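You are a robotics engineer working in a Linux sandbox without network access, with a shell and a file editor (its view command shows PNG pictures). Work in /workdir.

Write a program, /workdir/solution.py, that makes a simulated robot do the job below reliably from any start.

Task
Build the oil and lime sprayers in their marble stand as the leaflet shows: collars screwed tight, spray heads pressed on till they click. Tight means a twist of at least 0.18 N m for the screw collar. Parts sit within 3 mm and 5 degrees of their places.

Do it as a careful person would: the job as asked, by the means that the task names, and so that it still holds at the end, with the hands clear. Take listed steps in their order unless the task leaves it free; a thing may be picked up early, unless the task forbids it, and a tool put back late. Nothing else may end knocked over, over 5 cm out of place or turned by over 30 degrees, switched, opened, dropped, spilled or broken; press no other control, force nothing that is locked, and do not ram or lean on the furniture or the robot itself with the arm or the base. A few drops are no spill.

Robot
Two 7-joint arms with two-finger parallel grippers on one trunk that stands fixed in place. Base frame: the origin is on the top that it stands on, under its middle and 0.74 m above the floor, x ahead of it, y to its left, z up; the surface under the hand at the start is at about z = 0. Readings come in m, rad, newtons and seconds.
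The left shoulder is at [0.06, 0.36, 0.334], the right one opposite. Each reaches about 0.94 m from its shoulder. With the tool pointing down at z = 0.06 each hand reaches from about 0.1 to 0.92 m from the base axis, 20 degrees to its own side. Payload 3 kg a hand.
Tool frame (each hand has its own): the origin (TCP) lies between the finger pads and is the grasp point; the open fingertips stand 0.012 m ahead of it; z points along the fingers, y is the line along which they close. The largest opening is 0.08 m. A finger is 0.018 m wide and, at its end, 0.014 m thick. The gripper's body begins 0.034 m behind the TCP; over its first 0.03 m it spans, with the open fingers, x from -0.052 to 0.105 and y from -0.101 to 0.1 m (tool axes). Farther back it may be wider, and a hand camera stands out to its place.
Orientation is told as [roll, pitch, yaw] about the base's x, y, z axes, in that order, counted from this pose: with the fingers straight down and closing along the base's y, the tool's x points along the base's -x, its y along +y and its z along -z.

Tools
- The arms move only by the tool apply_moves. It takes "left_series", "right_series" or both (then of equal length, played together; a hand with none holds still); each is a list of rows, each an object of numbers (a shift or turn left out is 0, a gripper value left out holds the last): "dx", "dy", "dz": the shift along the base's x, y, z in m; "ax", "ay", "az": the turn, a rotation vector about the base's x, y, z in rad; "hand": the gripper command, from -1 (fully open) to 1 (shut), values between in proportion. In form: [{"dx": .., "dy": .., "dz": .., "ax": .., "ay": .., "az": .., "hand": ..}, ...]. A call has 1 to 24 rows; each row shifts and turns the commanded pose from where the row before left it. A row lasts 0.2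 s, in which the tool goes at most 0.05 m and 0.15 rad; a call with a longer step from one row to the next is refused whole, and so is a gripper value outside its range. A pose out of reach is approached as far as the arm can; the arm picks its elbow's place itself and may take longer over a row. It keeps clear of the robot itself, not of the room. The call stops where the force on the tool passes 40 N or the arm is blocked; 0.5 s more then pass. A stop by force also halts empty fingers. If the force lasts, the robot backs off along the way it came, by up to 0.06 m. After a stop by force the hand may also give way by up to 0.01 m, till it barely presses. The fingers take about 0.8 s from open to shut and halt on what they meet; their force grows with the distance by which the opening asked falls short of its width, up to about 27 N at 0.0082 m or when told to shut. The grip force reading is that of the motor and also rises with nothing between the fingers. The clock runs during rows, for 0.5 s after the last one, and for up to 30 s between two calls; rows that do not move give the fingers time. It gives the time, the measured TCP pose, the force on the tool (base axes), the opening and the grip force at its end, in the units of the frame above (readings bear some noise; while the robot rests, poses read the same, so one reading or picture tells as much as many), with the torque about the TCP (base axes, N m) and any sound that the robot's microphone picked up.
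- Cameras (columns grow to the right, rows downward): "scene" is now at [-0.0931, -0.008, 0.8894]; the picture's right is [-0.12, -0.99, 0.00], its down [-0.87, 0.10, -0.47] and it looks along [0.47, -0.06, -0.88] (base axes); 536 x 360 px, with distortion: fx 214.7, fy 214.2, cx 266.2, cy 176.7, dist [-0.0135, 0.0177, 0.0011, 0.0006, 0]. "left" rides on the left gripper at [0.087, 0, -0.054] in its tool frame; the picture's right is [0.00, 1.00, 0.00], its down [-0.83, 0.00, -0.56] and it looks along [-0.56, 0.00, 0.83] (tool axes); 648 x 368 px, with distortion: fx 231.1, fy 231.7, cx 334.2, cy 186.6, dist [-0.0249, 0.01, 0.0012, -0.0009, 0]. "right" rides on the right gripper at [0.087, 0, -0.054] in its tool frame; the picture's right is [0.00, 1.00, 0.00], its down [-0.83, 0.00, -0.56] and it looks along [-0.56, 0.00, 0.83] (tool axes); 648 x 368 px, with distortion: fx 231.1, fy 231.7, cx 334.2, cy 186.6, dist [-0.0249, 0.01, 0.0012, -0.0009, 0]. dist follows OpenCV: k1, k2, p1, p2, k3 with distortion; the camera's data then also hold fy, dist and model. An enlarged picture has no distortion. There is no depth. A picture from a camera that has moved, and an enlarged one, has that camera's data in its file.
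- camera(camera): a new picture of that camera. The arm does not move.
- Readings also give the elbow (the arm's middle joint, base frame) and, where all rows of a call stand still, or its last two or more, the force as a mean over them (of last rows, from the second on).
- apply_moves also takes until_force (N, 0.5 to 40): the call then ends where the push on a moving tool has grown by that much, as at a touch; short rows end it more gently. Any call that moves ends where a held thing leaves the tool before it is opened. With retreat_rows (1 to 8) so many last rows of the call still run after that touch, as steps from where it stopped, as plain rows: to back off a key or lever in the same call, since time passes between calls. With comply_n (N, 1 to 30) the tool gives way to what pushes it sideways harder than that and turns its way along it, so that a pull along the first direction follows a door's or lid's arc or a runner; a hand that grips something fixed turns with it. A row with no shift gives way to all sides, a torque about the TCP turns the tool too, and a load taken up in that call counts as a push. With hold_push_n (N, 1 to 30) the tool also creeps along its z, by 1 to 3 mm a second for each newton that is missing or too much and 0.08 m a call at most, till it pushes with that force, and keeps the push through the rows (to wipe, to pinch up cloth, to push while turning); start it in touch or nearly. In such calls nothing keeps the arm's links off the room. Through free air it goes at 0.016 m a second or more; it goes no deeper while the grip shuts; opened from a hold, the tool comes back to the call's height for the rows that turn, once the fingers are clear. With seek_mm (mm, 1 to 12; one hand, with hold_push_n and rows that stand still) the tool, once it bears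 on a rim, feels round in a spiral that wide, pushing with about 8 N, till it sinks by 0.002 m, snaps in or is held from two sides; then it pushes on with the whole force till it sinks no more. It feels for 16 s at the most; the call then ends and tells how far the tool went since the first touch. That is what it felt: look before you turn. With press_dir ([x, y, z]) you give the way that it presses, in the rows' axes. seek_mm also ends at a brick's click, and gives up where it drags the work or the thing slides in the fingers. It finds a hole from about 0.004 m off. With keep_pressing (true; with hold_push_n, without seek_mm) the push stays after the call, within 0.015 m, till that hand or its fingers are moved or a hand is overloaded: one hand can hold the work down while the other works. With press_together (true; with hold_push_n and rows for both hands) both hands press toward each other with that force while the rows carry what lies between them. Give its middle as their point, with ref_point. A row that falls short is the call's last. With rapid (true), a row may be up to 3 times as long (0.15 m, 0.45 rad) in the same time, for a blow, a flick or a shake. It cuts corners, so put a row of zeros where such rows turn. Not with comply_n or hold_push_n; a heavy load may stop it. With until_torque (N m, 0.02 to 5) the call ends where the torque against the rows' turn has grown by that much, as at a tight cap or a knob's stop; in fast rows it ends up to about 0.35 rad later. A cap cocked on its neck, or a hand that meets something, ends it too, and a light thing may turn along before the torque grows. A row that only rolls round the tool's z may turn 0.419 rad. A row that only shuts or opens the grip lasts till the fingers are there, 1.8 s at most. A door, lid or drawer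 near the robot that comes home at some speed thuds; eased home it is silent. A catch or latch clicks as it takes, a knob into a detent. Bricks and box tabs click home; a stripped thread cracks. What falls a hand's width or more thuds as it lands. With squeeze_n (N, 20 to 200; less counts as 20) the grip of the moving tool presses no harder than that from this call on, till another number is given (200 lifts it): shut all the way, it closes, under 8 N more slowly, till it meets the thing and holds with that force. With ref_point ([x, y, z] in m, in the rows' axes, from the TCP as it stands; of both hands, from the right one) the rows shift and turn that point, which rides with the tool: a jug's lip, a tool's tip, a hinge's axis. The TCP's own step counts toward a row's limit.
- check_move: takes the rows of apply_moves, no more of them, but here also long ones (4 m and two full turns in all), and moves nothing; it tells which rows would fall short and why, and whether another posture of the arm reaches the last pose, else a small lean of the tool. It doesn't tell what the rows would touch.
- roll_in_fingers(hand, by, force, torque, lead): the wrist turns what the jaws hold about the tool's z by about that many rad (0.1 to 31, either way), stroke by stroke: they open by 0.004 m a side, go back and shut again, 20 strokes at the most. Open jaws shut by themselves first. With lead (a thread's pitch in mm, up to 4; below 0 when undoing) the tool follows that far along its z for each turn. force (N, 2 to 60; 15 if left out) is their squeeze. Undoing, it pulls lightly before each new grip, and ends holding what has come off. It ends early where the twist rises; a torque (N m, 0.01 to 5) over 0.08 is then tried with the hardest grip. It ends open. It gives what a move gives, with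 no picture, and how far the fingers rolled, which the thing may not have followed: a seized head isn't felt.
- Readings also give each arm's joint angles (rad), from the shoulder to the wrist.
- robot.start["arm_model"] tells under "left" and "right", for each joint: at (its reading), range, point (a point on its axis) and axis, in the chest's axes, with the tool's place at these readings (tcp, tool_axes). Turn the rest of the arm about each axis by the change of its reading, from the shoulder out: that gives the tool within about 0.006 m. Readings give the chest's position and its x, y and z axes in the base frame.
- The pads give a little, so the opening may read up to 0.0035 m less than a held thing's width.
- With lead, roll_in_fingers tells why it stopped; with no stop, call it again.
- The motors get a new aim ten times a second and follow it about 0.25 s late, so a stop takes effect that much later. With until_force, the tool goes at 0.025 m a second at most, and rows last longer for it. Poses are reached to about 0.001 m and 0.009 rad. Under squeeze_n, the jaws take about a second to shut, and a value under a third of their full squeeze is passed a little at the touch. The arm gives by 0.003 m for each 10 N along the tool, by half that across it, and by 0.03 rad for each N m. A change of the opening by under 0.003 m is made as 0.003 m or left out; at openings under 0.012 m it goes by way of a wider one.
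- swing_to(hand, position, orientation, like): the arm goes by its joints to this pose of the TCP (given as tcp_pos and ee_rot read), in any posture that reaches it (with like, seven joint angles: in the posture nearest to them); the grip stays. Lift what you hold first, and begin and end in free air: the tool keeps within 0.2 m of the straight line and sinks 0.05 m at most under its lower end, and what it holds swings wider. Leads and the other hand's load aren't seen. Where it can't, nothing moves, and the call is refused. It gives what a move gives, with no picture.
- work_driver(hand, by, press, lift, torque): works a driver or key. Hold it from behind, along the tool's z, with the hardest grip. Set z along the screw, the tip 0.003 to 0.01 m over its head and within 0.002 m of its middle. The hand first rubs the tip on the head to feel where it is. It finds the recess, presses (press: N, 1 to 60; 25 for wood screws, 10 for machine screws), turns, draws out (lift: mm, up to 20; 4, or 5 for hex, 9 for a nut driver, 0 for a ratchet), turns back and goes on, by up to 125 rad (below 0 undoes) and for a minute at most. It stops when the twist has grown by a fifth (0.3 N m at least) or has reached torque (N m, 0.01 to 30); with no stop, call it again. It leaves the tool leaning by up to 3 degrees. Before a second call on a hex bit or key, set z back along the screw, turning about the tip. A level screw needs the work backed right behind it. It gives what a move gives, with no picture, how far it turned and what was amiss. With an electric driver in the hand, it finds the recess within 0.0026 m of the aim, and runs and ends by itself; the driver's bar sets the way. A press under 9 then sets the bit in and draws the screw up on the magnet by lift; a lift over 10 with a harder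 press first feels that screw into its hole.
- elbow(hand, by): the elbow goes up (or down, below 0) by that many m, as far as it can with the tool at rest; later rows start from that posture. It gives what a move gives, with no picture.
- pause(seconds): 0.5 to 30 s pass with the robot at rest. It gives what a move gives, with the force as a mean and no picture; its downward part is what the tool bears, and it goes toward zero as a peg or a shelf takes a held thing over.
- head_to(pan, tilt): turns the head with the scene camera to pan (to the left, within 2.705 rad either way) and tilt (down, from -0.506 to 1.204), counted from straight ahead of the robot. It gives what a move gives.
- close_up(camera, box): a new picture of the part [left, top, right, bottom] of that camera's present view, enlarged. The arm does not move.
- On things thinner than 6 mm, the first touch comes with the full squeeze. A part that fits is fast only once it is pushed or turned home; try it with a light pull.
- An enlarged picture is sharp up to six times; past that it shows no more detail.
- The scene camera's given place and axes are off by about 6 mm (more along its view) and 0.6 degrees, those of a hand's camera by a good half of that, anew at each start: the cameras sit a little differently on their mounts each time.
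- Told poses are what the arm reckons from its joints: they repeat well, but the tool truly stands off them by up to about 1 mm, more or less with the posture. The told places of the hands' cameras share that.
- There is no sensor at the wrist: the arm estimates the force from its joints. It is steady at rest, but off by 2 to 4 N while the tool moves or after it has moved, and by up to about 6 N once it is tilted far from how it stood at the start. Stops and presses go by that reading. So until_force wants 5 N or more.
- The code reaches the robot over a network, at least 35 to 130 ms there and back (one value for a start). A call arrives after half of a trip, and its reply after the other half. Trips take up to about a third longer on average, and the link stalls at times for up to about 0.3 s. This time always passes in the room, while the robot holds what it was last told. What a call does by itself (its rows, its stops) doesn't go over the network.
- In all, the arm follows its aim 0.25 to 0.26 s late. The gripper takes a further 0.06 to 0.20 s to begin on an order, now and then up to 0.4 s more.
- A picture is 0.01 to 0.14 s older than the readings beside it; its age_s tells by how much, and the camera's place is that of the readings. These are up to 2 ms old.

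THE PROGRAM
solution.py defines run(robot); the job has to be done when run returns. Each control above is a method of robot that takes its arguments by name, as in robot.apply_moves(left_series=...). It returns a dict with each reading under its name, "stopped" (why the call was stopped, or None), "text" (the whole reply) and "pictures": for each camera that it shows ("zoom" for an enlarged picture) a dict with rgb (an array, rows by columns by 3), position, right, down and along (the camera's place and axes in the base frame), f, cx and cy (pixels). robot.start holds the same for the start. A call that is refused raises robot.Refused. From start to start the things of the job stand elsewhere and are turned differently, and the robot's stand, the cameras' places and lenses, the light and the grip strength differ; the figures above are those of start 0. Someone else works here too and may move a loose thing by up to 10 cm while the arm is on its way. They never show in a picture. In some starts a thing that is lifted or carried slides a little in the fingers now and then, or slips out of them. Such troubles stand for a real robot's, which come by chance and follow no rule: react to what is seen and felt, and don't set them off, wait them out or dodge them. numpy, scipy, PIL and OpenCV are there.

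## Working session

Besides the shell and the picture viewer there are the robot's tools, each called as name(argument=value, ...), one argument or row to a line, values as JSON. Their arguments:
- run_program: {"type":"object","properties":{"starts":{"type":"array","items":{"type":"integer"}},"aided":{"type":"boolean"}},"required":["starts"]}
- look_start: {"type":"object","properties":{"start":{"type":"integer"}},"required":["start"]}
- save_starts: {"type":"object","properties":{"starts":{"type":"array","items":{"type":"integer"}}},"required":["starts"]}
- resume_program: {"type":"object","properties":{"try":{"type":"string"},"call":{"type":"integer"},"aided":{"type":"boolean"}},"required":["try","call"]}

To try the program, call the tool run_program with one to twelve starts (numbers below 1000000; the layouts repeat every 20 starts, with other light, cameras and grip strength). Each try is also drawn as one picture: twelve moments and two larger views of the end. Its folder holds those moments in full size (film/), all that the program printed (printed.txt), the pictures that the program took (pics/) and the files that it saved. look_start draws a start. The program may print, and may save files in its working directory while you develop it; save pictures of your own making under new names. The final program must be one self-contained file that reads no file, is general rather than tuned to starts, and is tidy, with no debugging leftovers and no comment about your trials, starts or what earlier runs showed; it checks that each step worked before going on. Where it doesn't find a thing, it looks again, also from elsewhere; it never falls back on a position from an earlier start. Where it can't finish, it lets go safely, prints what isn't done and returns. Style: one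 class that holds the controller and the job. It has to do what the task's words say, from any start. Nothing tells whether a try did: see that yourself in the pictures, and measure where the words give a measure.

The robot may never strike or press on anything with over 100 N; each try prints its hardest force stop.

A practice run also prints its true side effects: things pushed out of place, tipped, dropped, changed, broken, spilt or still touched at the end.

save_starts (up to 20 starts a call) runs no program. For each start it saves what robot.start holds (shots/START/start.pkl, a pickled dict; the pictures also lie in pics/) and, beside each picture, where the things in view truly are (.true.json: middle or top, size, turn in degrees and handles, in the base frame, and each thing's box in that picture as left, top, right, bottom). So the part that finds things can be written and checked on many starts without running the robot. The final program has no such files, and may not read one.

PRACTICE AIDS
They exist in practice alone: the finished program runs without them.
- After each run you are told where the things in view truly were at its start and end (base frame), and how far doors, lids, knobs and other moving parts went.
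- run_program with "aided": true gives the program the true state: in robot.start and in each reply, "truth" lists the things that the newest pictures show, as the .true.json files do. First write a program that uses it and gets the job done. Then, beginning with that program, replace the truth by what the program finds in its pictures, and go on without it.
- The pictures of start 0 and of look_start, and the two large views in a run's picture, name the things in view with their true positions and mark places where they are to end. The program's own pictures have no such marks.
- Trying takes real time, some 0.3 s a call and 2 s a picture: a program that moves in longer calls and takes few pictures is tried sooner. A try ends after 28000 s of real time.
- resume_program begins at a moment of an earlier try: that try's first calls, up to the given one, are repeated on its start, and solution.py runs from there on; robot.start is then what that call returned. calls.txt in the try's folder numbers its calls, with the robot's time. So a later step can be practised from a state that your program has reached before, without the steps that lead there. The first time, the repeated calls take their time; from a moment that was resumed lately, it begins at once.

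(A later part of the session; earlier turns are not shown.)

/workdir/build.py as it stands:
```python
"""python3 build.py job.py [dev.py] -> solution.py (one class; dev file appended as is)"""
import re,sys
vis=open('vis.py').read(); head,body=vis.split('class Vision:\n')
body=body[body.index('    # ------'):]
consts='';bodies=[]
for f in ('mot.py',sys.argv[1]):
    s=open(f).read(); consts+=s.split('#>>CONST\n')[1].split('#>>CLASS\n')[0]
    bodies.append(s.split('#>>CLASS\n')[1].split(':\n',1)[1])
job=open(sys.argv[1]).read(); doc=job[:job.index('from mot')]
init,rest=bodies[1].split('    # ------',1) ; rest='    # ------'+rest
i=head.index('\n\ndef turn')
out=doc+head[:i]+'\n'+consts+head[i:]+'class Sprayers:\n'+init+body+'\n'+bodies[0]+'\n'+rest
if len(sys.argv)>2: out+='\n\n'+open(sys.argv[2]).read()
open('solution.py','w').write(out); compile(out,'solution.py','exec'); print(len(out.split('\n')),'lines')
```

```bash
cd /workdir && sed -n 300,600p job.py
```

```text
        raise RuntimeError(f"no hand can get at the {part['kind']}")

    def rim_grips(self, tray, shift):
        """Places and yaws to pinch a tray's rim with, that have room before and after a shift; the best first."""
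        load = [thing for thing in self.others(tray) if self.tray_under(thing['p']) is tray]
        fixed = [thing for thing in self.others(tray) if not any(thing is rider for rider in load)]
        options = []
        for x, y in AROUND:
            for along in np.arange(-0.06, 0.061, 0.01):
                point = tray['p'] + tray['R'] @ np.r_[(TRAY_SIZE - 0.004) * [x, y] + along * np.array([y, x]), 0.018]
                for yaw in self.heading(tray) + abs(x) * np.pi / 2 + np.array([0, np.pi]):
                    room = min(self.clearance(point, turn(yaw), 0.022, load + fixed),
                               self.clearance(point + shift, turn(yaw), 0.022, fixed))
                    if room > 0.003:
                        options.append((abs(along) - 5 * min(room, 0.02), *point, yaw))
        return [(np.array(point), yaw) for _, *point, yaw in sorted(options)], load

    def make_room(self, part):
        """Draw the tray of a part that is hemmed in a little away from the nearer arm's base; once for a tray."""
        tray = self.tray_under(part['p'])
        if not tray or tray.get('drawn'):
            return False
        tray['drawn'] = True
        away = turn(self.from_shoulder('left' if part['p'][1] > 0 else 'right', part['p'])[1])[:, 0]
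        rim = self.shapes['tray']['points'] @ tray['R'].T + tray['p']
        neighbours = [thing for thing in self.others(tray) if thing['p'][2] == 0]
        for shift in np.outer([0.04, 0.033, 0.026, 0.02], away):
            if self.gap(np.c_[(rim + shift)[:, :2], np.tile([0.004, 0, 0.013], (len(rim), 1))], neighbours) < 0:
                continue
            options, load = self.rim_grips(tray, shift)
            for point, yaw in options:
                for hand in self.hands_for(point, point + shift):
                    self.make_ready(hand)
                    yaw = self.winding(hand, point, yaw)[0]
                    if self.reaches(hand, point, yaw) and self.reaches(hand, point + shift, yaw):
                        return self.draw_tray(hand, tray, load, point, yaw, shift)
        return False

    def draw_tray(self, hand, tray, load, point, yaw, shift):
        """Pinch a tray's rim and slide the tray with its load; tells whether it went."""
        before = tray['p'].copy()
        self.hover(hand, point, yaw, 0.022)
        self.locate(tray, self.look(hand, tray['p'], 0.16), 0.015)
        point, before = point + tray['p'] - before, tray['p'].copy()
        if self.settle(hand, point + [0, 0, 0.025], yaw) and not self.lower(hand, 0.025, 8)['stopped']:
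            self.jaws(hand, 0)
            if self.opening(hand) > 0.002:
                self.play(hand, [self.row(*shift / 12)] * 12, until_force=20)
            self.jaws(hand, 0.022)
        gone = (self.tcp(hand) - point) * [1, 1, 0]
        self.rise(hand, 0.21)
        for thing in [tray, *load]:
            thing['p'] = thing['p'] + gone
        self.look_round(hand, tray)
        return np.linalg.norm(tray['p'] - before) > 0.01

    def hover(self, hand, point, yaw, width=None, lean=0.0):
        """Go over a point at a height that clears everything."""
        height = max(0.21, point[2] + 0.09)
        self.rise(hand, 0.21)
        self.lean = lean
        return self.move(hand, [*point[:2], height], yaw, width)

    def grasp(self, part):
        """Find a part afresh and close a hand on it; gives that hand."""
        spec = PARTS[part['kind']]
        top = lambda: part['p'] + [0, 0, spec['height']]
        for _ in range(8):
            hand, yaw = itemgetter('hand', 'yaw')(self.plan(part))
            self.hover(hand, top(), yaw, spec['opening'])
            if not self.look_round(hand, part):
                continue
            if part['kind'] == 'head' and not self.read_nozzle(hand, part, max(0.16, top()[2] + 0.04)):
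                continue
            grip = self.plan(part)
            hand, yaw, before = grip['hand'], grip['yaw'], self.heading(part)
            self.hover(hand, top(), yaw, spec['opening'], grip['lean'])
            self.move(hand, top() + [0, 0, 0.035], yaw)
            if not self.locate(part, self.close_look(hand, part), 0.004, 0.05):
                continue
            if not self.settle(hand, top() + [0, 0, 0.018], yaw + wrap(self.heading(part) - before)):
                continue
            if self.lower(hand, self.tcp(hand)[2] - part['p'][2] - grip['height'], 8)['stopped']:
                continue
            self.jaws(hand, 0)
            if abs(self.opening(hand) - spec['width']) < 0.0025:
                self.held = dict(grip, part=part, source=part['p'].copy(), on=part['on'])
                self.take_hold(hand, part)
                return hand
            self.jaws(hand, spec['opening'])
        raise RuntimeError(f"could not take hold of the {part['kind']}")

    def take_hold(self, hand, part):
        """Note how the part lies in the hand."""
        axes = self.attitude(hand)
        self.held.update(p=(part['p'] - self.tcp(hand)) @ axes, R=axes.T @ part['R'])
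        part['on'] = None

    def still_holds(self, hand, part):
        return self.opening(hand) > PARTS[part['kind']]['width'] - 0.003

    def check_grip(self, hand, part):
        """See how the part lies in the fingers now, for it may have slid; tells whether it is there."""
        if not self.still_holds(hand, part):
            return False
        view, axes, others = self.close_look(hand, part), turn(self.yaw(hand)), self.others(part)
        spread = [0.002, 0.0015, 0.004, 0, 0, 0.02 if part['kind'] == 'bottle' else 0]
        fits = [self.fit(part, [view], spread, others, axes, reaches=(0.5, 0.3)),
                *(self.refine(part, view, [(-x, x), (-0.0025, 0.0025), (-0.01, 0.004)], spread, others, axes)
                  for x in (0.001, 0.006))]
        best = max(fits, key=itemgetter('match'))
        if best['match'] > FOUND[part['kind']]:
            angle = self.nozzle_turn(view, best) if part['kind'] == 'head' else None
            part.update(best, R=best['R'] @ turn(angle if angle and abs(angle) > 0.12 else 0.0))
            self.take_hold(hand, part)
        return True

    def release(self, hand, part):
        self.jaws(hand, min(PARTS[part['kind']]['opening'], PARTS[part['kind']]['width'] + 0.014))
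        self.held = None

    def put_back(self, hand, part):
        """Set the held part down where it was taken from."""
        source, height, yaw, support = itemgetter('source', 'height', 'yaw', 'on')(self.held)
        self.rise(hand, CARRY + height, step=0.02)
        self.move(hand, [*source[:2], CARRY + height], yaw, step=0.03)
        self.lower(hand, part['p'][2] - source[2] + 0.003, 7)
        self.release(hand, part)
        part.update(p=source, on=support)

    def give_up_grip(self, hand, part):
        """The part has slipped out: it is next looked for under the hand, on what it was lifted from."""
        source = self.held['source']
        self.held = None
        part['p'] = np.r_[self.tcp(hand)[:2], source[2]]

    # ---------------------------------------------------------------- setting it in

    def carry(self, hand, part):
        """Bring the held part over its pocket, following the stand if that is moved."""
        height = CARRY + self.held['height']
        self.rise(hand, height, step=0.02)
        for _ in range(5):
            if not self.check_grip(hand, part):
                return False
            place = self.pocket(part) + [0, 0, PARTS[part['kind']]['home'] + self.held['height']]
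            yaw = self.winding(hand, place, self.heading(self.stand) + self.held['twist'])[0]
            if self.elbow_out(hand) > 0.3 and not self.reaches(hand, place, yaw, self.lean):
                self.park(hand)
            self.move(hand, [*place[:2], height], yaw, step=0.03)
            if not self.still_holds(hand, part):
                return False
            if self.find_stand(hand, 0.006, 0.05) and np.linalg.norm((self.pocket(part) - self.tcp(hand))[:2]) < 0.008:
                return self.check_grip(hand, part)
        raise RuntimeError('could not bring a part over the stand')

    def find_stand(self, hand, span, swing):
        """Bring the stand's place up to date; tells whether it was near the old one."""
        view = self.look(hand, self.stand['p'] + [0, 0, 0.02], 0.1)
        return self.locate(self.stand, view, span, swing) or self.look_round(hand, self.stand)

    def align(self, hand, part, foot):
        """Move the hand so that the held part stands upright on that point, turned as the stand wants it."""
        period = {'bottle': np.pi / 2, 'head': 2 * np.pi}.get(part['kind'])
        yaw = self.yaw(hand) + (wrap(self.heading(self.stand) - self.heading(part), period) if period else 0.0)
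        return self.settle(hand, foot - turn(yaw, self.lean) @ self.held['p'], yaw)

    def target(self, hand, part):
        """The axis that the held part must go down on: that of the pocket, or of the pump that stands in it."""
        if part['kind'] in ('bottle', 'pump'):
            return self.pocket(part)[:2]
        pump = self.parts['pump', part['colour']]
        self.align(hand, part, [*pump['p'][:2], 0.152])
        view = self.look(hand, pump['p'] + [0, 0, 0.105], 0.028)
        found = self.refine(pump, view, [(-0.003, 0.003)] * 2 + [(0, 0)], [0.001, 0.001, 0, 0, 0, 0], self.others(pump))
        if found['match'] > FOUND['pump']:
            self.update(pump, found)
        return pump['p'][:2]

    def insert(self, hand, part):
        """Lower the held part onto its seat, feeling for the way if it catches; tells whether it got there."""
        spec = PARTS[part['kind']]
        if not self.align(hand, part, [*self.target(hand, part), spec['entry'] + 0.005]):
            return False
        touched = self.lower(hand, part['p'][2] - spec['seat'] + 0.006, 7)['stopped']
        if not self.is_down(hand, part) and self.still_holds(hand, part):
            self.play(hand, [{}] * 3, hold_push_n=10, seek_mm=3, press_dir=[0, 0, -1])
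        return bool(touched) and self.is_down(hand, part)

    def is_down(self, hand, part):
        """Whether the held part is as low as its seat, if need be after a look for a slide in the fingers."""
        limit = PARTS[part['kind']]['seat'] + 0.002
        if part['p'][2] > limit:
            self.check_grip(hand, part)
        return self.still_holds(hand, part) and part['p'][2] < limit

    def make_fast(self, hand, part):
        """Screw or press the seated part home, if it needs that and lies square in the hand; tells whether it is fast."""
        fasten = {'collar': self.screw, 'head': self.press}.get(part['kind'])
        is_square = not self.lean and np.linalg.norm(self.held['p'] + [0, 0, PARTS[part['kind']]['grip']]) < 0.003
        return fasten is None or (is_square and fasten(hand, part))

    def screw(self, hand, collar):
        """Turn the collar down till the twist reaches the torque asked for."""
        for torque in TIGHT:
            reply = self.act('roll_in_fingers', hand=hand, by=24, force=60, torque=torque, lead=3)
            if 'torque asked' in reply['text']:
                return True
        return False

    def press(self, hand, head):
        """Turn the head's nozzle to the front and press the head on till it clicks."""
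        self.align(hand, head, head['p'])
        for force in (25, 28, 30):
            self.play(hand, [{}] * 12, hold_push_n=force)
            if head['clicked']:
                return True
        return False

    def inspect(self, hand, part, fast):
        """Look at a part that was let go over its pocket; tells whether it is fast and sits where it should."""
        spec = PARTS[part['kind']]
        height = max(0.165, spec['home'] + spec['height'] + 0.04)
        spread = [0.001, 0.001, 0.008, 0, 0, 0.02 if part['kind'] == 'bottle' else 0]
        self.rise(hand, height, step=0.02)
        self.lean = 0.0
        for aside in (0.0, 1.6, 1.6):
            self.move(hand, [*part['p'][:2], height], self.winding(hand, part['p'], self.yaw(hand) + aside)[0], 0.08)
            part['on'] = self.stand
            self.find_stand(hand, 0.012, 0.25)
            part['p'] = self.pocket(part) + [0, 0, spec['home']]
            found = self.refine(part, self.close_look(hand, part), [(-0.002, 0.002)] * 2 + [(-0.002, 0.022)],
                                spread, self.others(part))
            if found['match'] > FOUND[part['kind']]:
                break
        else:
            part.update(p=np.r_[part['p'][:2], TRAY_FLOOR], on=None)
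            self.search([part])
            return False
        self.update(part, found)
        rest = spec['home' if fast else 'seat']
        if abs(part['p'][2] - rest) < 0.002:
            part['p'][2] = rest
        if not fast or part['p'][2] > rest:
            return False
        return part['kind'] != 'head' or (self.read_nozzle(hand, part, height)
                                          and abs(wrap(self.heading(part) - self.heading(self.stand))) < 0.04)

    # ---------------------------------------------------------------- the job

    def install(self, part):
        """Take a part, set it in, make it fast and look that it is so; else try again."""
        for _ in range(6):
            hand = self.grasp(part)
            seated = self.is_seated(part)
            for _ in range(3 if part['kind'] == 'pump' else 1):
                if not seated and self.still_holds(hand, part) and self.carry(hand, part):
                    seated = self.insert(hand, part)
            if not self.still_holds(hand, part):
                self.give_up_grip(hand, part)
            elif not seated:
                self.put_back(hand, part)
            else:
                fast = self.make_fast(hand, part)
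                self.release(hand, part)
                if self.inspect(hand, part, fast):
                    return
        raise RuntimeError(f"the {part['kind']} would not go home")

    def stand_down(self):
        """Put back what is still held, and take the hands away."""
        if self.held:
            self.put_back(self.held['hand'], self.held['part'])
        self.use(None)

    def build(self):
        steps = list(self.parts)
        try:
            self.survey()
            for colour in SPRAYERS:
                self.plan(self.parts['collar', colour])  # makes room, if need be, while the stand is still empty
            while steps:
                self.install(self.parts[steps[0]])
                steps.pop(0)
        except Exception as trouble:
            print(f'Stopped: {trouble}.')
            print('Not done: ' + ', '.join(f'{SPRAYERS[colour][0]} {kind}' for kind, colour in steps) + '.')
        self.stand_down()


def run(robot):
    Sprayers(robot).build()
```

```bash
cd /workdir && python3 build.py job.py dev.py
```

```text
1223 lines
```

run_program(
  starts=[80,81,82,83,84,85,86,87,88,89,90,91],
  aided=true,
)

```text
start 80: the program ran to its end; ended at 633 s after 317 calls; force stops 0; side effects: none; picture: runs/037_start80/film.png
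truly, at the start (base frame, m): marble stand middle [0.35, -0.095, 0.015], turned -141.0 degrees; oil sprayer bottle middle [0.365, 0.17, 0.056], turned -90.0 degrees; spray pump middle [0.358, -0.26, 0.074], turned -81.0 degrees; lime juice bottle middle [0.365, 0.08, 0.056], turned -90.0 degrees; spray pump middle [0.369, -0.331, 0.074], turned -81.0 degrees; screw collar middle [0.269, -0.27, 0.012], turned -81.0 degrees; yellow spray head middle [0.277, 0.085, 0.013], turned -90.0 degrees; screw collar middle [0.281, -0.349, 0.012], turned -81.0 degrees; green spray head middle [0.277, 0.165, 0.013], turned -90.0 degrees; orange napkin middle [0.464, -0.525, 0.019], its own corners [[0.527, -0.49, 0.018], [0.559, -0.611, 0.021], [0.444, -0.645, 0.001], [0.387, -0.42, 0.001]], 38% lying open; sprayer leaflet middle [0.566, -0.146, 0.133], turned -87.0 degrees; pump holder middle [0.364, -0.295, 0.056], turned -81.0 degrees; grey tray middle [0.325, 0.125, 0.007], turned -90.0 degrees; black tray middle [0.319, -0.302, 0.007], turned -81.0 degrees
truly, at the end (base frame, m): marble stand middle [0.35, -0.095, 0.015], turned -142.0 degrees; oil sprayer bottle middle [0.379, -0.071, 0.06], turned -140.0 degrees; spray pump middle [0.379, -0.071, 0.079], turned -51.0 degrees; lime juice bottle middle [0.321, -0.117, 0.06], turned -51.0 degrees; spray pump middle [0.321, -0.117, 0.079], turned -142.0 degrees; screw collar middle [0.379, -0.071, 0.109], turned 150.0 degrees; yellow spray head middle [0.379, -0.071, 0.139], turned -142.0 degrees; screw collar middle [0.321, -0.117, 0.109], turned -126.0 degrees; green spray head middle [0.321, -0.117, 0.139], turned -144.0 degrees

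start 81: the program ran to its end; ended at 645 s after 339 calls; force stops 0; side effects: none; picture: runs/037_start81/film.png
truly, at the start (base frame, m): marble stand middle [0.288, -0.035, 0.015], turned -14.0 degrees; oil sprayer bottle middle [0.365, 0.27, 0.056], turned -90.0 degrees; spray pump middle [0.357, -0.166, 0.074], turned -87.0 degrees; lime juice bottle middle [0.365, 0.18, 0.056], turned -90.0 degrees; spray pump middle [0.36, -0.238, 0.074], turned -87.0 degrees; screw collar middle [0.266, -0.167, 0.012], turned -87.0 degrees; yellow spray head middle [0.277, 0.185, 0.013], turned -90.0 degrees; screw collar middle [0.27, -0.246, 0.012], turned -87.0 degrees; green spray head middle [0.277, 0.265, 0.013], turned -90.0 degrees; pump holder middle [0.358, -0.202, 0.056], turned -87.0 degrees; orange napkin middle [0.464, -0.425, 0.019], its own corners [[0.526, -0.39, 0.018], [0.559, -0.511, 0.021], [0.444, -0.545, 0.001], [0.387, -0.32, 0.001]], 38% lying open; sprayer leaflet middle [0.57, -0.005, 0.133], turned -81.0 degrees; black tray middle [0.313, -0.204, 0.007], turned -87.0 degrees; grey tray middle [0.325, 0.225, 0.007], turned -90.0 degrees
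truly, at the end (base frame, m): marble stand middle [0.286, -0.04, 0.015], turned -22.0 degrees; oil sprayer bottle middle [0.252, -0.026, 0.06], turned -111.0 degrees; lime juice bottle middle [0.321, -0.053, 0.06], turned -112.0 degrees; spray pump middle [0.321, -0.054, 0.079], turned -109.0 degrees; screw collar middle [0.252, -0.026, 0.109], turned -94.0 degrees; yellow spray head middle [0.253, -0.026, 0.139], turned -22.0 degrees; screw collar middle [0.321, -0.053, 0.109], turned 25.0 degrees; green spray head middle [0.321, -0.054, 0.139], turned -22.0 degrees
384 collar look_round;

start 82: the program ran to its end; ended at 673 s after 367 calls; force stops 0; side effects: none; picture: runs/037_start82/film.png
truly, at the start (base frame, m): marble stand middle [0.293, 0.024, 0.015], turned -7.0 degrees; oil sprayer bottle middle [0.351, 0.253, 0.056], turned -81.0 degrees; spray pump middle [0.365, -0.167, 0.074], turned -92.0 degrees; lime juice bottle middle [0.365, 0.164, 0.056], turned -81.0 degrees; spray pump middle [0.363, -0.239, 0.074], turned -92.0 degrees; screw collar middle [0.275, -0.161, 0.012], turned -92.0 degrees; yellow spray head middle [0.277, 0.155, 0.013], turned -81.0 degrees; screw collar middle [0.273, -0.241, 0.012], turned -92.0 degrees; green spray head middle [0.265, 0.234, 0.013], turned -81.0 degrees; pump holder middle [0.364, -0.203, 0.056], turned -92.0 degrees; sprayer leaflet middle [0.577, -0.003, 0.133], turned -93.0 degrees; black tray middle [0.319, -0.202, 0.007], turned -92.0 degrees; orange napkin middle [0.464, -0.425, 0.019], its own corners [[0.526, -0.39, 0.018], [0.559, -0.511, 0.021], [0.444, -0.545, 0.001], [0.387, -0.32, 0.001]], 38% lying open; grey tray middle [0.318, 0.203, 0.007], turned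 -81.0 degrees
truly, at the end (base frame, m): marble stand middle [0.293, 0.025, 0.015], turned -7.0 degrees; oil sprayer bottle middle [0.257, 0.029, 0.06], turned -97.0 degrees; spray pump middle [0.257, 0.029, 0.079], turned -98.0 degrees; lime juice bottle middle [0.33, 0.02, 0.06], turned -96.0 degrees; spray pump middle [0.33, 0.02, 0.079], turned -122.0 degrees; screw collar middle [0.257, 0.029, 0.109], turned -76.0 degrees; yellow spray head middle [0.257, 0.029, 0.139], turned -7.0 degrees; screw collar middle [0.33, 0.02, 0.109], turned 91.0 degrees; green spray head middle [0.33, 0.02, 0.139], turned -9.0 degrees
367 collar look_round; 414 collar make_fast; 418 collar inspect;

start 83: the program ran to its end; ended at 669 s after 339 calls; force stops 0; side effects: none; picture: runs/037_start83/film.png
truly, at the start (base frame, m): marble stand middle [0.327, -0.002, 0.015], turned -156.0 degrees; oil sprayer bottle middle [0.365, 0.238, 0.056], turned -95.0 degrees; spray pump middle [0.36, -0.162, 0.074], turned -83.0 degrees; lime juice bottle middle [0.357, 0.148, 0.056], turned -95.0 degrees; spray pump middle [0.369, -0.233, 0.074], turned -83.0 degrees; screw collar middle [0.27, -0.169, 0.012], turned -83.0 degrees; yellow spray head middle [0.27, 0.16, 0.013], turned -95.0 degrees; screw collar middle [0.28, -0.248, 0.012], turned -83.0 degrees; green spray head middle [0.277, 0.24, 0.013], turned -95.0 degrees; sprayer leaflet middle [0.559, -0.058, 0.133], turned -94.0 degrees; grey tray middle [0.321, 0.196, 0.007], turned -95.0 degrees; pump holder middle [0.364, -0.198, 0.056], turned -83.0 degrees; black tray middle [0.319, -0.203, 0.007], turned -83.0 degrees; orange napkin middle [0.464, -0.425, 0.019], its own corners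 [[0.526, -0.39, 0.018], [0.559, -0.511, 0.021], [0.444, -0.545, 0.001], [0.387, -0.32, 0.001]], 38% lying open
truly, at the end (base frame, m): marble stand middle [0.327, -0.002, 0.015], turned -156.0 degrees; oil sprayer bottle middle [0.361, 0.013, 0.06], turned -65.0 degrees; spray pump middle [0.36, 0.013, 0.079], turned -84.0 degrees; lime juice bottle middle [0.293, -0.016, 0.06], turned -158.0 degrees; spray pump middle [0.293, -0.016, 0.079], turned -73.0 degrees; screw collar middle [0.361, 0.013, 0.109], turned 141.0 degrees; yellow spray head middle [0.36, 0.013, 0.139], turned -156.0 degrees; screw collar middle [0.293, -0.016, 0.109], turned -53.0 degrees; green spray head middle [0.293, -0.016, 0.139], turned -157.0 degrees
243 collar look_round;

start 84: the program ran to its end; ended at 744 s after 442 calls; force stops 0; side effects: none; picture: runs/037_start84/film.png
truly, at the start (base frame, m): marble stand middle [0.28, -0.024, 0.015], turned 99.0 degrees; oil sprayer bottle middle [0.315, 0.22, 0.056], turned -90.0 degrees; spray pump middle [0.303, -0.195, 0.074], turned -73.0 degrees; lime juice bottle middle [0.315, 0.13, 0.056], turned -90.0 degrees; spray pump middle [0.325, -0.264, 0.074], turned -73.0 degrees; screw collar middle [0.216, -0.218, 0.012], turned -73.0 degrees; yellow spray head middle [0.227, 0.135, 0.013], turned -90.0 degrees; screw collar middle [0.24, -0.294, 0.012], turned -73.0 degrees; green spray head middle [0.227, 0.215, 0.013], turned -90.0 degrees; sprayer leaflet middle [0.521, -0.009, 0.133], turned -89.0 degrees; pump holder middle [0.314, -0.229, 0.056], turned -73.0 degrees; orange napkin middle [0.414, -0.475, 0.019], its own corners [[0.476, -0.44, 0.018], [0.509, -0.561, 0.021], [0.394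, -0.595, 0.001], [0.337, -0.37, 0.001]], 38% lying open; black tray middle [0.271, -0.243, 0.007], turned -73.0 degrees; grey tray middle [0.275, 0.175, 0.007], turned -90.0 degrees
truly, at the end (base frame, m): marble stand middle [0.277, -0.027, 0.015], turned 98.0 degrees; oil sprayer bottle middle [0.282, -0.063, 0.06], turned -81.0 degrees; spray pump middle [0.282, -0.063, 0.079], turned -4.0 degrees; lime juice bottle middle [0.272, 0.009, 0.06], turned -80.0 degrees; spray pump middle [0.271, 0.009, 0.079], turned -161.0 degrees; screw collar middle [0.272, 0.009, 0.109], turned -150.0 degrees; yellow spray head middle [0.282, -0.063, 0.139], turned 98.0 degrees; screw collar middle [0.282, -0.063, 0.109], turned -73.0 degrees; green spray head middle [0.271, 0.009, 0.139], turned 98.0 degrees
624 head inspect; 711 head inspect;

start 85: the program ran to its end; ended at 633 s after 333 calls; force stops 0; side effects: none; picture: runs/037_start85/film.png
truly, at the start (base frame, m): marble stand middle [0.287, -0.013, 0.015], turned 91.0 degrees; oil sprayer bottle middle [0.365, 0.261, 0.056], turned -87.0 degrees; spray pump middle [0.37, -0.169, 0.074], turned -90.0 degrees; lime juice bottle middle [0.369, 0.171, 0.056], turned -87.0 degrees; spray pump middle [0.37, -0.241, 0.074], turned -90.0 degrees; screw collar middle [0.28, -0.165, 0.012], turned -90.0 degrees; yellow spray head middle [0.281, 0.172, 0.013], turned -87.0 degrees; screw collar middle [0.28, -0.245, 0.012], turned -90.0 degrees; green spray head middle [0.277, 0.252, 0.013], turned -87.0 degrees; sprayer leaflet middle [0.561, -0.001, 0.133], turned -89.0 degrees; grey tray middle [0.327, 0.214, 0.007], turned -87.0 degrees; pump holder middle [0.37, -0.205, 0.056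], turned -90.0 degrees; orange napkin middle [0.464, -0.425, 0.019], its own corners [[0.526, -0.39, 0.018], [0.559, -0.511, 0.021], [0.444, -0.545, 0.001], [0.387, -0.32, 0.001]], 38% lying open; black tray middle [0.325, -0.205, 0.007], turned -90.0 degrees
truly, at the end (base frame, m): marble stand middle [0.286, -0.013, 0.015], turned 89.0 degrees; oil sprayer bottle middle [0.285, -0.05, 0.06], turned -91.0 degrees; spray pump middle [0.286, -0.049, 0.079], turned 179.0 degrees; lime juice bottle middle [0.287, 0.024, 0.06], turned -91.0 degrees; spray pump middle [0.287, 0.024, 0.079], turned 179.0 degrees; screw collar middle [0.285, -0.05, 0.109], turned -137.0 degrees; yellow spray head middle [0.286, -0.049, 0.139], turned 89.0 degrees; screw collar middle [0.287, 0.024, 0.109], turned -172.0 degrees; green spray head middle [0.287, 0.024, 0.139], turned 87.0 degrees

start 86: the program ran to its end; ended at 651 s after 350 calls; force stops 0; side effects: none; picture: runs/037_start86/film.png
truly, at the start (base frame, m): marble stand middle [0.345, 0.11, 0.015], turned -14.0 degrees; oil sprayer bottle middle [0.365, 0.32, 0.056], turned -90.0 degrees; spray pump middle [0.371, -0.116, 0.074], turned -89.0 degrees; lime juice bottle middle [0.365, 0.23, 0.056], turned -90.0 degrees; spray pump middle [0.373, -0.188, 0.074], turned -89.0 degrees; screw collar middle [0.281, -0.114, 0.012], turned -89.0 degrees; yellow spray head middle [0.277, 0.235, 0.013], turned -90.0 degrees; screw collar middle [0.283, -0.194, 0.012], turned -89.0 degrees; green spray head middle [0.277, 0.315, 0.013], turned -90.0 degrees; sprayer leaflet middle [0.563, 0.118, 0.133], turned -86.0 degrees; grey tray middle [0.325, 0.275, 0.007], turned -90.0 degrees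; pump holder middle [0.372, -0.152, 0.056], turned -89.0 degrees; black tray middle [0.327, -0.153, 0.007], turned -89.0 degrees
truly, at the end (base frame, m): marble stand middle [0.345, 0.11, 0.015], turned -15.0 degrees; oil sprayer bottle middle [0.309, 0.12, 0.06], turned -103.0 degrees; lime juice bottle middle [0.381, 0.101, 0.06], turned -104.0 degrees; spray pump middle [0.381, 0.101, 0.079], turned -102.0 degrees; screw collar middle [0.309, 0.12, 0.109], turned -87.0 degrees; yellow spray head middle [0.309, 0.119, 0.139], turned -16.0 degrees; screw collar middle [0.381, 0.101, 0.109], turned 71.0 degrees; green spray head middle [0.381, 0.101, 0.139], turned -15.0 degrees
565 head inspect;

start 87: the program ran to its end; ended at 591 s after 309 calls; force stops 0; side effects: none; picture: runs/037_start87/film.png
truly, at the start (base frame, m): marble stand middle [0.343, -0.035, 0.015], turned 77.0 degrees; oil sprayer bottle middle [0.365, 0.22, 0.056], turned -90.0 degrees; spray pump middle [0.372, -0.216, 0.074], turned -89.0 degrees; lime juice bottle middle [0.365, 0.13, 0.056], turned -90.0 degrees; spray pump middle [0.372, -0.288, 0.074], turned -89.0 degrees; screw collar middle [0.282, -0.213, 0.012], turned -89.0 degrees; yellow spray head middle [0.277, 0.135, 0.013], turned -90.0 degrees; screw collar middle [0.283, -0.293, 0.012], turned -89.0 degrees; green spray head middle [0.277, 0.215, 0.013], turned -90.0 degrees; pump holder middle [0.372, -0.252, 0.056], turned -89.0 degrees; sprayer leaflet middle [0.564, -0.048, 0.133], turned -94.0 degrees; black tray middle [0.327, -0.252, 0.007], turned -89.0 degrees; orange napkin middle [0.464, -0.475, 0.019], its own corners [[0.527, -0.44, 0.018], [0.559, -0.561, 0.021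], [0.444, -0.595, 0.001], [0.387, -0.37, 0.001]], 38% lying open; grey tray middle [0.325, 0.175, 0.007], turned -90.0 degrees
truly, at the end (base frame, m): marble stand middle [0.343, -0.035, 0.015], turned 76.0 degrees; oil sprayer bottle middle [0.334, -0.071, 0.06], turned -104.0 degrees; lime juice bottle middle [0.351, 0.001, 0.06], turned -104.0 degrees; spray pump middle [0.351, 0.001, 0.079], turned 14.0 degrees; screw collar middle [0.334, -0.071, 0.109], turned -88.0 degrees; yellow spray head middle [0.334, -0.071, 0.139], turned 77.0 degrees; screw collar middle [0.351, 0.001, 0.109], turned 176.0 degrees; green spray head middle [0.351, 0.001, 0.139], turned 76.0 degrees

start 88: the program ran to its end; ended at 638 s after 358 calls; force stops 0; side effects: none; picture: runs/037_start88/film.png
truly, at the start (base frame, m): marble stand middle [0.352, 0.016, 0.015], turned -74.0 degrees; oil sprayer bottle middle [0.365, 0.27, 0.056], turned -90.0 degrees; spray pump middle [0.372, -0.151, 0.074], turned -91.0 degrees; lime juice bottle middle [0.365, 0.18, 0.056], turned -90.0 degrees; spray pump middle [0.37, -0.223, 0.074], turned -91.0 degrees; screw collar middle [0.282, -0.145, 0.012], turned -91.0 degrees; yellow spray head middle [0.277, 0.185, 0.013], turned -90.0 degrees; screw collar middle [0.28, -0.225, 0.012], turned -91.0 degrees; green spray head middle [0.277, 0.265, 0.013], turned -90.0 degrees; pump holder middle [0.371, -0.187, 0.056], turned -91.0 degrees; sprayer leaflet middle [0.574, 0.094, 0.133], turned -87.0 degrees; black tray middle [0.326, -0.186, 0.007], turned -91.0 degrees; orange napkin middle [0.464, -0.425, 0.019], its own corners [[0.526, -0.39, 0.018], [0.559, -0.511, 0.021], [0.444, -0.545,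 0.001], [0.387, -0.32, 0.001]], 38% lying open; grey tray middle [0.325, 0.225, 0.007], turned -90.0 degrees
truly, at the end (base frame, m): marble stand middle [0.351, 0.016, 0.015], turned -74.0 degrees; oil sprayer bottle middle [0.341, 0.052, 0.06], turned -74.0 degrees; lime juice bottle middle [0.362, -0.019, 0.06], turned -74.0 degrees; spray pump middle [0.361, -0.019, 0.079], turned -165.0 degrees; screw collar middle [0.362, -0.019, 0.109], turned -53.0 degrees; yellow spray head middle [0.341, 0.052, 0.139], turned -75.0 degrees; screw collar middle [0.341, 0.052, 0.109], turned 152.0 degrees; green spray head middle [0.361, -0.019, 0.139], turned -75.0 degrees
253 collar look_round; 286 collar make_fast; 289 collar inspect;

start 89: the program ran to its end; ended at 642 s after 338 calls; force stops 0; side effects: none; picture: runs/037_start89/film.png
truly, at the start (base frame, m): marble stand middle [0.371, -0.003, 0.015], turned 68.0 degrees; oil sprayer bottle middle [0.361, 0.256, 0.056], turned -88.0 degrees; spray pump middle [0.37, -0.169, 0.074], turned -90.0 degrees; lime juice bottle middle [0.363, 0.166, 0.056], turned -88.0 degrees; spray pump middle [0.37, -0.241, 0.074], turned -90.0 degrees; screw collar middle [0.28, -0.165, 0.012], turned -90.0 degrees; yellow spray head middle [0.275, 0.169, 0.013], turned -88.0 degrees; screw collar middle [0.28, -0.245, 0.012], turned -90.0 degrees; green spray head middle [0.273, 0.248, 0.013], turned -88.0 degrees; orange napkin middle [0.464, -0.425, 0.019], its own corners [[0.526, -0.39, 0.018], [0.559, -0.511, 0.021], [0.444, -0.545, 0.001], [0.387, -0.32, 0.001]], 38% lying open; sprayer leaflet middle [0.564, -0.004, 0.133], turned -88.0 degrees; pump holder middle [0.37, -0.205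, 0.056], turned -90.0 degrees; grey tray middle [0.322, 0.21, 0.007], turned -88.0 degrees; black tray middle [0.325, -0.205, 0.007], turned -90.0 degrees
truly, at the end (base frame, m): marble stand middle [0.372, -0.002, 0.015], turned 64.0 degrees; oil sprayer bottle middle [0.356, -0.035, 0.06], turned -25.0 degrees; spray pump middle [0.356, -0.035, 0.079], turned -16.0 degrees; lime juice bottle middle [0.388, 0.032, 0.06], turned -115.0 degrees; spray pump middle [0.388, 0.032, 0.079], turned -143.0 degrees; screw collar middle [0.356, -0.035, 0.109], turned -96.0 degrees; yellow spray head middle [0.356, -0.035, 0.139], turned 64.0 degrees; screw collar middle [0.388, 0.032, 0.109], turned 165.0 degrees; green spray head middle [0.388, 0.032, 0.139], turned 62.0 degrees
585 head look_round;

start 90: the program ran to its end; ended at 724 s after 385 calls; force stops 0; side effects: none; picture: runs/037_start90/film.png
truly, at the start (base frame, m): marble stand middle [0.297, 0.01, 0.015], turned 136.0 degrees; oil sprayer bottle middle [0.364, 0.261, 0.056], turned -95.0 degrees; spray pump middle [0.371, -0.152, 0.074], turned -92.0 degrees; lime juice bottle middle [0.356, 0.171, 0.056], turned -95.0 degrees; spray pump middle [0.368, -0.224, 0.074], turned -92.0 degrees; screw collar middle [0.281, -0.144, 0.012], turned -92.0 degrees; yellow spray head middle [0.269, 0.183, 0.013], turned -95.0 degrees; screw collar middle [0.278, -0.224, 0.012], turned -92.0 degrees; green spray head middle [0.276, 0.263, 0.013], turned -95.0 degrees; sprayer leaflet middle [0.566, -0.017, 0.133], turned -89.0 degrees; pump holder middle [0.369, -0.188, 0.056], turned -92.0 degrees; black tray middle [0.324, -0.186, 0.007], turned -92.0 degrees; grey tray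 middle [0.32, 0.219, 0.007], turned -95.0 degrees; orange napkin middle [0.464, -0.425, 0.019], its own corners [[0.526, -0.39, 0.018], [0.559, -0.511, 0.021], [0.444, -0.545, 0.001], [0.387, -0.32, 0.001]], 38% lying open
truly, at the end (base frame, m): marble stand middle [0.296, 0.009, 0.015], turned 136.0 degrees; oil sprayer bottle middle [0.322, -0.018, 0.06], turned -44.0 degrees; spray pump middle [0.269, 0.035, 0.079], turned -47.0 degrees; lime juice bottle middle [0.269, 0.035, 0.06], turned -134.0 degrees; spray pump middle [0.323, -0.018, 0.079], turned -104.0 degrees; screw collar middle [0.322, -0.018, 0.109], turned 13.0 degrees; yellow spray head middle [0.323, -0.018, 0.139], turned 136.0 degrees; screw collar middle [0.269, 0.035, 0.109], turned -123.0 degrees; green spray head middle [0.269, 0.035, 0.139], turned 134.0 degrees
590 head inspect; 688 head inspect;

start 91: the program ran to its end; ended at 611 s after 328 calls; force stops 0; side effects: none; picture: runs/037_start91/film.png
truly, at the start (base frame, m): marble stand middle [0.355, 0.049, 0.015], turned -19.0 degrees; oil sprayer bottle middle [0.365, 0.27, 0.056], turned -90.0 degrees; spray pump middle [0.366, -0.169, 0.074], turned -91.0 degrees; lime juice bottle middle [0.365, 0.18, 0.056], turned -90.0 degrees; spray pump middle [0.365, -0.241, 0.074], turned -91.0 degrees; screw collar middle [0.276, -0.163, 0.012], turned -91.0 degrees; yellow spray head middle [0.277, 0.185, 0.013], turned -90.0 degrees; screw collar middle [0.275, -0.243, 0.012], turned -91.0 degrees; green spray head middle [0.277, 0.265, 0.013], turned -90.0 degrees; sprayer leaflet middle [0.577, 0.005, 0.133], turned -96.0 degrees; pump holder middle [0.365, -0.205, 0.056], turned -91.0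 degrees; orange napkin middle [0.464, -0.425, 0.019], its own corners [[0.526, -0.39, 0.018], [0.559, -0.511, 0.021], [0.444, -0.545, 0.001], [0.387, -0.32, 0.001]], 38% lying open; black tray middle [0.32, -0.204, 0.007], turned -91.0 degrees; grey tray middle [0.325, 0.225, 0.007], turned -90.0 degrees
truly, at the end (base frame, m): marble stand middle [0.355, 0.049, 0.015], turned -19.0 degrees; oil sprayer bottle middle [0.321, 0.061, 0.06], turned -109.0 degrees; spray pump middle [0.32, 0.06, 0.079], turned -110.0 degrees; lime juice bottle middle [0.39, 0.037, 0.06], turned -108.0 degrees; spray pump middle [0.39, 0.037, 0.079], turned -111.0 degrees; screw collar middle [0.321, 0.061, 0.109], turned -89.0 degrees; yellow spray head middle [0.32, 0.06, 0.139], turned -18.0 degrees; screw collar middle [0.39, 0.037, 0.109], turned 83.0 degrees; green spray head middle [0.39, 0.037, 0.139], turned -19.0 degrees
```

```bash
cd /workdir && cat hy.sh && bash hy.sh runs/037_start84/log.txt runs/037_start86/log.txt runs/037_start90/log.txt | cut -c1-170
```

```text
#!/bin/bash
# head yaw trace: est yaw(err) through the stages
for f in "$@"; do awk -v f=${f:5:11} '
/==== head/{if(s)print s; s=f" "$4; h=1}
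h&&/(read_nozzle|check_grip|inspect) (True|False)/&&/deg/{ n=split($0,a,"deg"); m=split(a[1],b," "); split(a[2],c,"]"); split(c[2],d," "); tag=($0~/read_nozzle/)?"R":($0~/check_grip/)?"C":"I"; s=s" "tag b[m]"("d[1]")"; if(tag=="C"){split($0,e,"held"); sub(/w.*/,"",e[2]); gsub(/ +/," ",e[2]); hh=e[2]}}
h&&/upd stand/{n=split($0,a,"deg"); m=split(a[1],b," "); st=b[m]}
h&&/ press /{s=s" "hh" stand"st" P"}
END{print s}' $f; done
037_start84 yellow R-90(-0.5) C-90(2.5) C97(2.5)  [ -0.2 0.8 -15.2]  stand98 P R95(0.0) I95(0.0) R95(-0.4)  [ -0.2 0.8 -15.2]  stand98 P R97(-0.7) I97(-0.7)
037_start84 green R-90(0.0) C-90(2.1) C97(2.1)  [ -1.2 0.9 -15.5]  stand98 P R94(-0.0) I94(-0.0) R94(-0.0)  [ -1.2 0.9 -15.5]  stand98 P R98(0.1) I98(0.1)
037_start86 yellow R-90(0.0) C-90(4.0) C-14(3.6)  [ 1.4 -0.2 -15.9]  stand-15 P R-21(0.6) I-21(0.6) R-21(1.1)  [ 1.4 -0.2 -15.9]  stand-15 P R-15(0.7) I-15(0.7)
037_start86 green R-90(-0.5) C-91(-0.6) C-14(-1.0)  [ 0.1 -0.5 -13.9]  stand-15 P R-16(-0.8) I-16(-0.8)
037_start90 yellow R-94(0.5) C-94(0.5) C107(0.1)  [ 0.8 1.1 -15.1]  stand136 P R138(0.4) I138(0.4) R138(-0.0)  [ 0.8 1.1 -15.1]  stand136 P R137(0.6) I137(0.6)
037_start90 green R-95(0.0) C-95(0.1) C159(1.0)  [ 0.6 0.7 -15.3]  stand136 P R131(0.3) I131(0.3) R131(0.4)  [ 0.6 0.7 -15.3]  stand136 P R135(0.9) I135(0.9)
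```

```bash
cd /workdir && cat sec.sh; bash sec.sh 037_start84 585 665 150
```

```text
#!/bin/bash
# sec.sh run from to : log lines between sim times
awk -v a=$2 -v b=$3 '$1+0>=a && $1+0<=b' runs/$1*/log.txt | grep -v " look [0-9]" | grep -v -E "upd (tray|holder)" | sed -E 's/apply_moves //; s/the force on the tool changed by.*'"'"'/force/; s/ +/ /g' | cut -c1-${4:-150}
 589.0 grasp held [ 0.2 0.8 -15.3] w 18.2
 592.0 check_grip True head/y at [225.9 136.3 170.1] -90deg m0.93 ERR [-0.1 0.3 0.1] 2.5 held [ 0.3 0.8 -15.3] w 18.0
 599.2 upd stand/- at [276.1 -27.1 0. ] 98deg m0.70 ERR [-0.9 0.9 0. ] -0.1
 599.2 check_grip True head/y at [282.7 -64.5 169.5] 97deg m0.90 ERR [ 0.7 -0.5 0.5] 2.5 held [ -0.2 0.8 -15.2] w 18.0
 599.2 carry True 
 603.6 upd pump/y at [283.1 -64. 18. ] 78deg m0.62 ERR [ 1.1 -0. 0. ] 
 610.1 msg ['stopped in row 8 (right hand): force] F [-0.8 0.1 1.8]
 610.1 insert True foot [282.8 -63.9 131.3]
 614.1 msg ['heard: snap'] F [-3.5 -4.3 27. ]
 614.1 press True foot [284. -62.4 127.6]
 614.1 make_fast True 
 618.0 SHORT right [283.5 -62.2 188. ] [281.9 -63.8 179. ] () 4.06
 619.6 upd stand/- at [276.2 -26.8 0. ] 98deg m0.70 ERR [-0.8 0.2 0. ] -0.1
 619.6 upd head/y at [281.9 -64.5 129.8] 98deg m0.85 ERR [-0.1 -0.5 -0.2] 2.5
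 621.0 upd head/y at [281.9 -64.6 130. ] 98deg m0.85 ERR [-0.1 -0.6 0. ] 2.5
 623.8 upd head/y at [281.5 -64.6 130. ] 95deg m0.91 ERR [-0.5 -0.6 0. ] -0.5
 623.8 read_nozzle True head/y at [281.5 -64.6 130. ] 95deg m0.91 ERR [-0.5 -0.6 0. ] 0.0
 623.8 !! inspect False head/y at [281.5 -64.6 130. ] 95deg m0.91 ERR [-0.5 -0.6 0. ] 0.0
 623.8 plan right 3.23 lean 0.00 h 0.0150
 626.4 upd stand/- at [275.8 -25.8 0. ] 98deg m0.64 ERR [-1.2 1.2 0. ] -0.0
 626.4 look_round True 
 627.8 upd head/y at [281.5 -64.4 130. ] 95deg m0.80 ERR [-0.5 -0.4 -0. ] 0.1
 627.8 read_nozzle True head/y at [281.5 -64.4 130. ] 95deg m0.80 ERR [-0.5 -0.4 -0. ] -0.4
 627.8 plan right 3.22 lean 0.00 h 0.0150
 631.5 upd head/y at [281.6 -64.6 130. ] 95deg m0.79 ERR [-0.4 -0.6 -0. ] -0.4
 639.4 grasp held [ 0.3 0.3 -15.3] w 18.4
 643.4 press True foot [282.6 -63.1 127.3]
 643.4 make_fast True 
 647.2 SHORT right [282.7 -63.1 188. ] [281.6 -63.8 180.3] () 3.27
 648.7 upd stand/- at [276.5 -26.8 0. ] 98deg m0.72 ERR [-0.5 0.2 0. ] -0.1
 648.7 upd head/y at [281.4 -63.8 129.2] 98deg m0.90 ERR [-0.6 -0.8 -0.8] -0.2
 650.1 upd head/y at [281.7 -63.8 130. ] 98deg m0.88 ERR [-0.3 -0.8 0. ] -0.2
 650.1 read_nozzle True head/y at [281.7 -63.8 130. ] 97deg m0.88 ERR [-0.3 -0.8 0. ] -0.7
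 650.1 inspect True head/y at [281.7 -63.8 130. ] 97deg m0.88 ERR [-0.3 -0.8 0. ] -0.7
 650.1 ==== head green
 650.1 plan right 2.36 lean 0.00 h 0.0150
 654.5 upd head/g at [226.2 216. 4. ] 0deg m0.70 ERR [-0.8 1. 0. ] 90.0
 654.5 look_round True 
 655.8 upd head/g at [225.8 215.4 4. ] 0deg m0.92 ERR [-1.2 0.4 0. ] 90.0
 660.5 upd head/g at [225.6 214.5 4. ] 0deg m0.93 ERR [-1.4 -0.5 0. ] 90.0
```

```bash
cd /workdir && bash sec.sh 037_start90 535 700 150 | grep -v "upd \(bottle\|collar\|pump\)" | head -80
```

```text
 536.4 park left 0.52 0.04
 536.4 plan right 0.70 lean 0.00 h 0.0150
 541.7 upd head/y at [269.4 182.5 4. ] 0deg m0.75 ERR [ 0.4 -0.5 -0. ] 95.0
 541.7 upd head/g at [275.5 262.2 4. ] 0deg m0.69 ERR [-0.5 -0.8 -0. ] 95.0
 541.7 look_round True 
 543.1 upd head/y at [269.3 183.2 4. ] 0deg m0.85 ERR [ 0.3 0.2 -0. ] 95.0
 545.6 upd head/y at [269.7 182.7 4. ] -94deg m0.91 ERR [ 0.7 -0.3 -0. ] 1.0
 545.6 read_nozzle True head/y at [269.7 182.7 4. ] -94deg m0.91 ERR [ 0.7 -0.3 -0. ] 0.5
 545.6 plan right -0.08 lean 0.00 h 0.0150
 550.2 upd head/y at [269.6 183.1 4. ] -94deg m0.78 ERR [ 0.6 0.1 -0. ] 0.5
 557.9 grasp held [ 0.2 0.1 -15.5] w 18.2
 560.9 check_grip True head/y at [269.9 183.2 170.3] -94deg m0.89 ERR [0.9 0.2 0.3] 0.5 TILT 1 held [ 0.3 -0.1 -14.8] w 18.2
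 568.9 upd stand/- at [295.6 7.9 0. ] 136deg m0.74 ERR [-0.4 -1.1 0. ] -0.2
 568.9 check_grip True head/y at [323.5 -18.9 170. ] 107deg m0.80 ERR [-0.5 -1.9 -0. ] 0.1 held [ 0.8 1.1 -15.1] w 18.2
 568.9 carry True 
 578.4 msg ['stopped in row 8 (right hand): force] F [ 0.7 -0.3 1.9]
 578.4 insert True foot [322.4 -18.9 131.4]
 583.4 msg ['heard: snap'] F [ 0.9 -3.2 25.1]
 583.4 press True foot [323.1 -18.1 127.8]
 583.4 make_fast True 
 587.0 SHORT right [322.1 -17.2 188. ] [321.7 -18.1 179.7] () 4.43
 588.5 upd stand/- at [295.4 8.3 0. ] 136deg m0.69 ERR [-0.6 -0.7 0. ] -0.2
 588.5 upd head/y at [322.2 -18.6 130.5] 136deg m0.84 ERR [ 0.2 -0.6 0.5] -2.1
 589.8 upd head/y at [321.7 -19.1 130. ] 136deg m0.81 ERR [-0.3 -1.1 0. ] -2.1
 589.8 read_nozzle True head/y at [321.7 -19.1 130. ] 138deg m0.81 ERR [-0.3 -1.1 0. ] 0.4
 589.8 !! inspect False head/y at [321.7 -19.1 130. ] 138deg m0.81 ERR [-0.3 -1.1 0. ] 0.4
 604.5 park right 1.71 0.00
 604.5 plan right 3.99 lean 0.00 h 0.0150
 612.5 upd stand/- at [295.4 8.4 0. ] 136deg m0.66 ERR [-0.6 -0.6 0. ] -0.1
 612.5 look_round True 
 613.8 upd head/y at [321.5 -18.9 130. ] 138deg m0.83 ERR [-0.5 -0.9 -0. ] 0.5
 613.8 read_nozzle True head/y at [321.5 -18.9 130. ] 138deg m0.83 ERR [-0.5 -0.9 -0. ] -0.0
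 613.8 plan right 3.98 lean 0.00 h 0.0150
 617.5 upd head/y at [321.8 -19. 130. ] 138deg m0.84 ERR [-0.2 -1. -0. ] -0.0
 622.2 grasp held [ 0.2 -0.3 -15.8] w 18.2
 626.2 press True foot [323.1 -17.4 127.2]
 626.2 make_fast True 
 629.5 SHORT right [323.2 -17.6 188. ] [321.6 -19.2 177.3] () 3.94
 630.9 upd stand/- at [295.4 8.4 0. ] 136deg m0.72 ERR [-0.6 -0.6 0. ] -0.1
 630.9 upd head/y at [322.3 -19.2 130.3] 136deg m0.84 ERR [-0.7 -1.2 0.3] 0.1
 632.3 upd head/y at [322. -19.5 130. ] 136deg m0.82 ERR [-1. -1.5 0. ] 0.1
 632.3 read_nozzle True head/y at [322. -19.5 130. ] 137deg m0.82 ERR [-1. -1.5 0. ] 0.6
 632.3 inspect True head/y at [322. -19.5 130. ] 137deg m0.82 ERR [-1. -1.5 0. ] 0.6
 632.3 ==== head green
 632.3 plan right 0.70 lean 0.00 h 0.0150
 640.5 upd head/g at [275.6 262.4 4. ] 0deg m0.69 ERR [-0.4 -0.6 -0. ] 95.0
 640.5 look_round True 
 641.9 upd head/g at [276. 262.7 4. ] 0deg m0.86 ERR [ 0. -0.3 -0. ] 95.0
 644.4 upd head/g at [276. 262.4 4. ] -94deg m0.83 ERR [ 0. -0.6 -0. ] 0.5
 644.4 read_nozzle True head/g at [276. 262.4 4. ] -95deg m0.83 ERR [ 0. -0.6 -0. ] 0.0
 644.4 plan right -0.09 lean 0.00 h 0.0150
 649.0 upd head/g at [276.2 262.6 4. ] -95deg m0.63 ERR [ 0.2 -0.4 -0. ] 0.0
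 653.5 grasp held [ 0.2 -0.1 -15.5] w 18.2
 656.5 check_grip True head/g at [276.6 262.2 170.2] -95deg m0.90 ERR [0.6 0.2 1.2] 0.1 TILT 1 held [ 0.4 0.2 -14.8] w 18.2
 664.4 upd stand/- at [296. 8.3 0. ] 136deg m0.72 ERR [-0. -0.7 0. ] -0.1
 664.4 check_grip True head/g at [270. 33.6 169.5] 159deg m0.83 ERR [-0. -1.4 0.5] 1.0 held [ 0.6 0.7 -15.3] w 17.8
 664.4 carry True 
 676.0 msg ['stopped in row 8 (right hand): force] F [-0.5 -1.3 0. ]
 676.0 insert True foot [269. 34.9 131.9]
 680.9 msg ['heard: snap'] F [-1.7 -5.3 24.2]
 680.9 press True foot [270.8 36.4 128.5]
 680.9 make_fast True 
 684.6 SHORT right [271. 37.2 188. ] [269.5 35.7 177.5] () 3.54
 686.1 upd stand/- at [295.8 8.4 0. ] 136deg m0.69 ERR [-0.2 -0.6 0. ] -0.2
 686.1 upd head/g at [268.4 34.4 130.2] 136deg m0.88 ERR [-0.6 -0.6 0.2] 4.8
 687.5 upd head/g at [268.5 34.4 130. ] 136deg m0.87 ERR [-0.5 -0.6 0. ] 4.8
 687.5 read_nozzle True head/g at [268.5 34.4 130. ] 131deg m0.87 ERR [-0.5 -0.6 0. ] 0.3
 687.5 !! inspect False head/g at [268.5 34.4 130. ] 131deg m0.87 ERR [-0.5 -0.6 0. ] 0.3
 687.5 plan right 3.86 lean 0.00 h 0.0150
 690.6 upd stand/- at [295.9 8.5 0. ] 136deg m0.62 ERR [-0.1 -0.5 0. ] -0.1
 690.6 look_round True 
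 692.0 upd head/g at [268.4 34.2 130. ] 131deg m0.88 ERR [-0.6 -0.8 0. ] 0.4
 692.0 read_nozzle True head/g at [268.4 34.2 130. ] 131deg m0.88 ERR [-0.6 -0.8 0. ] 0.4
 692.0 plan right 3.86 lean 0.00 h 0.0150
 695.6 upd head/g at [268.6 34.1 130. ] 131deg m0.87 ERR [-0.4 -0.9 0. ] 0.4
```

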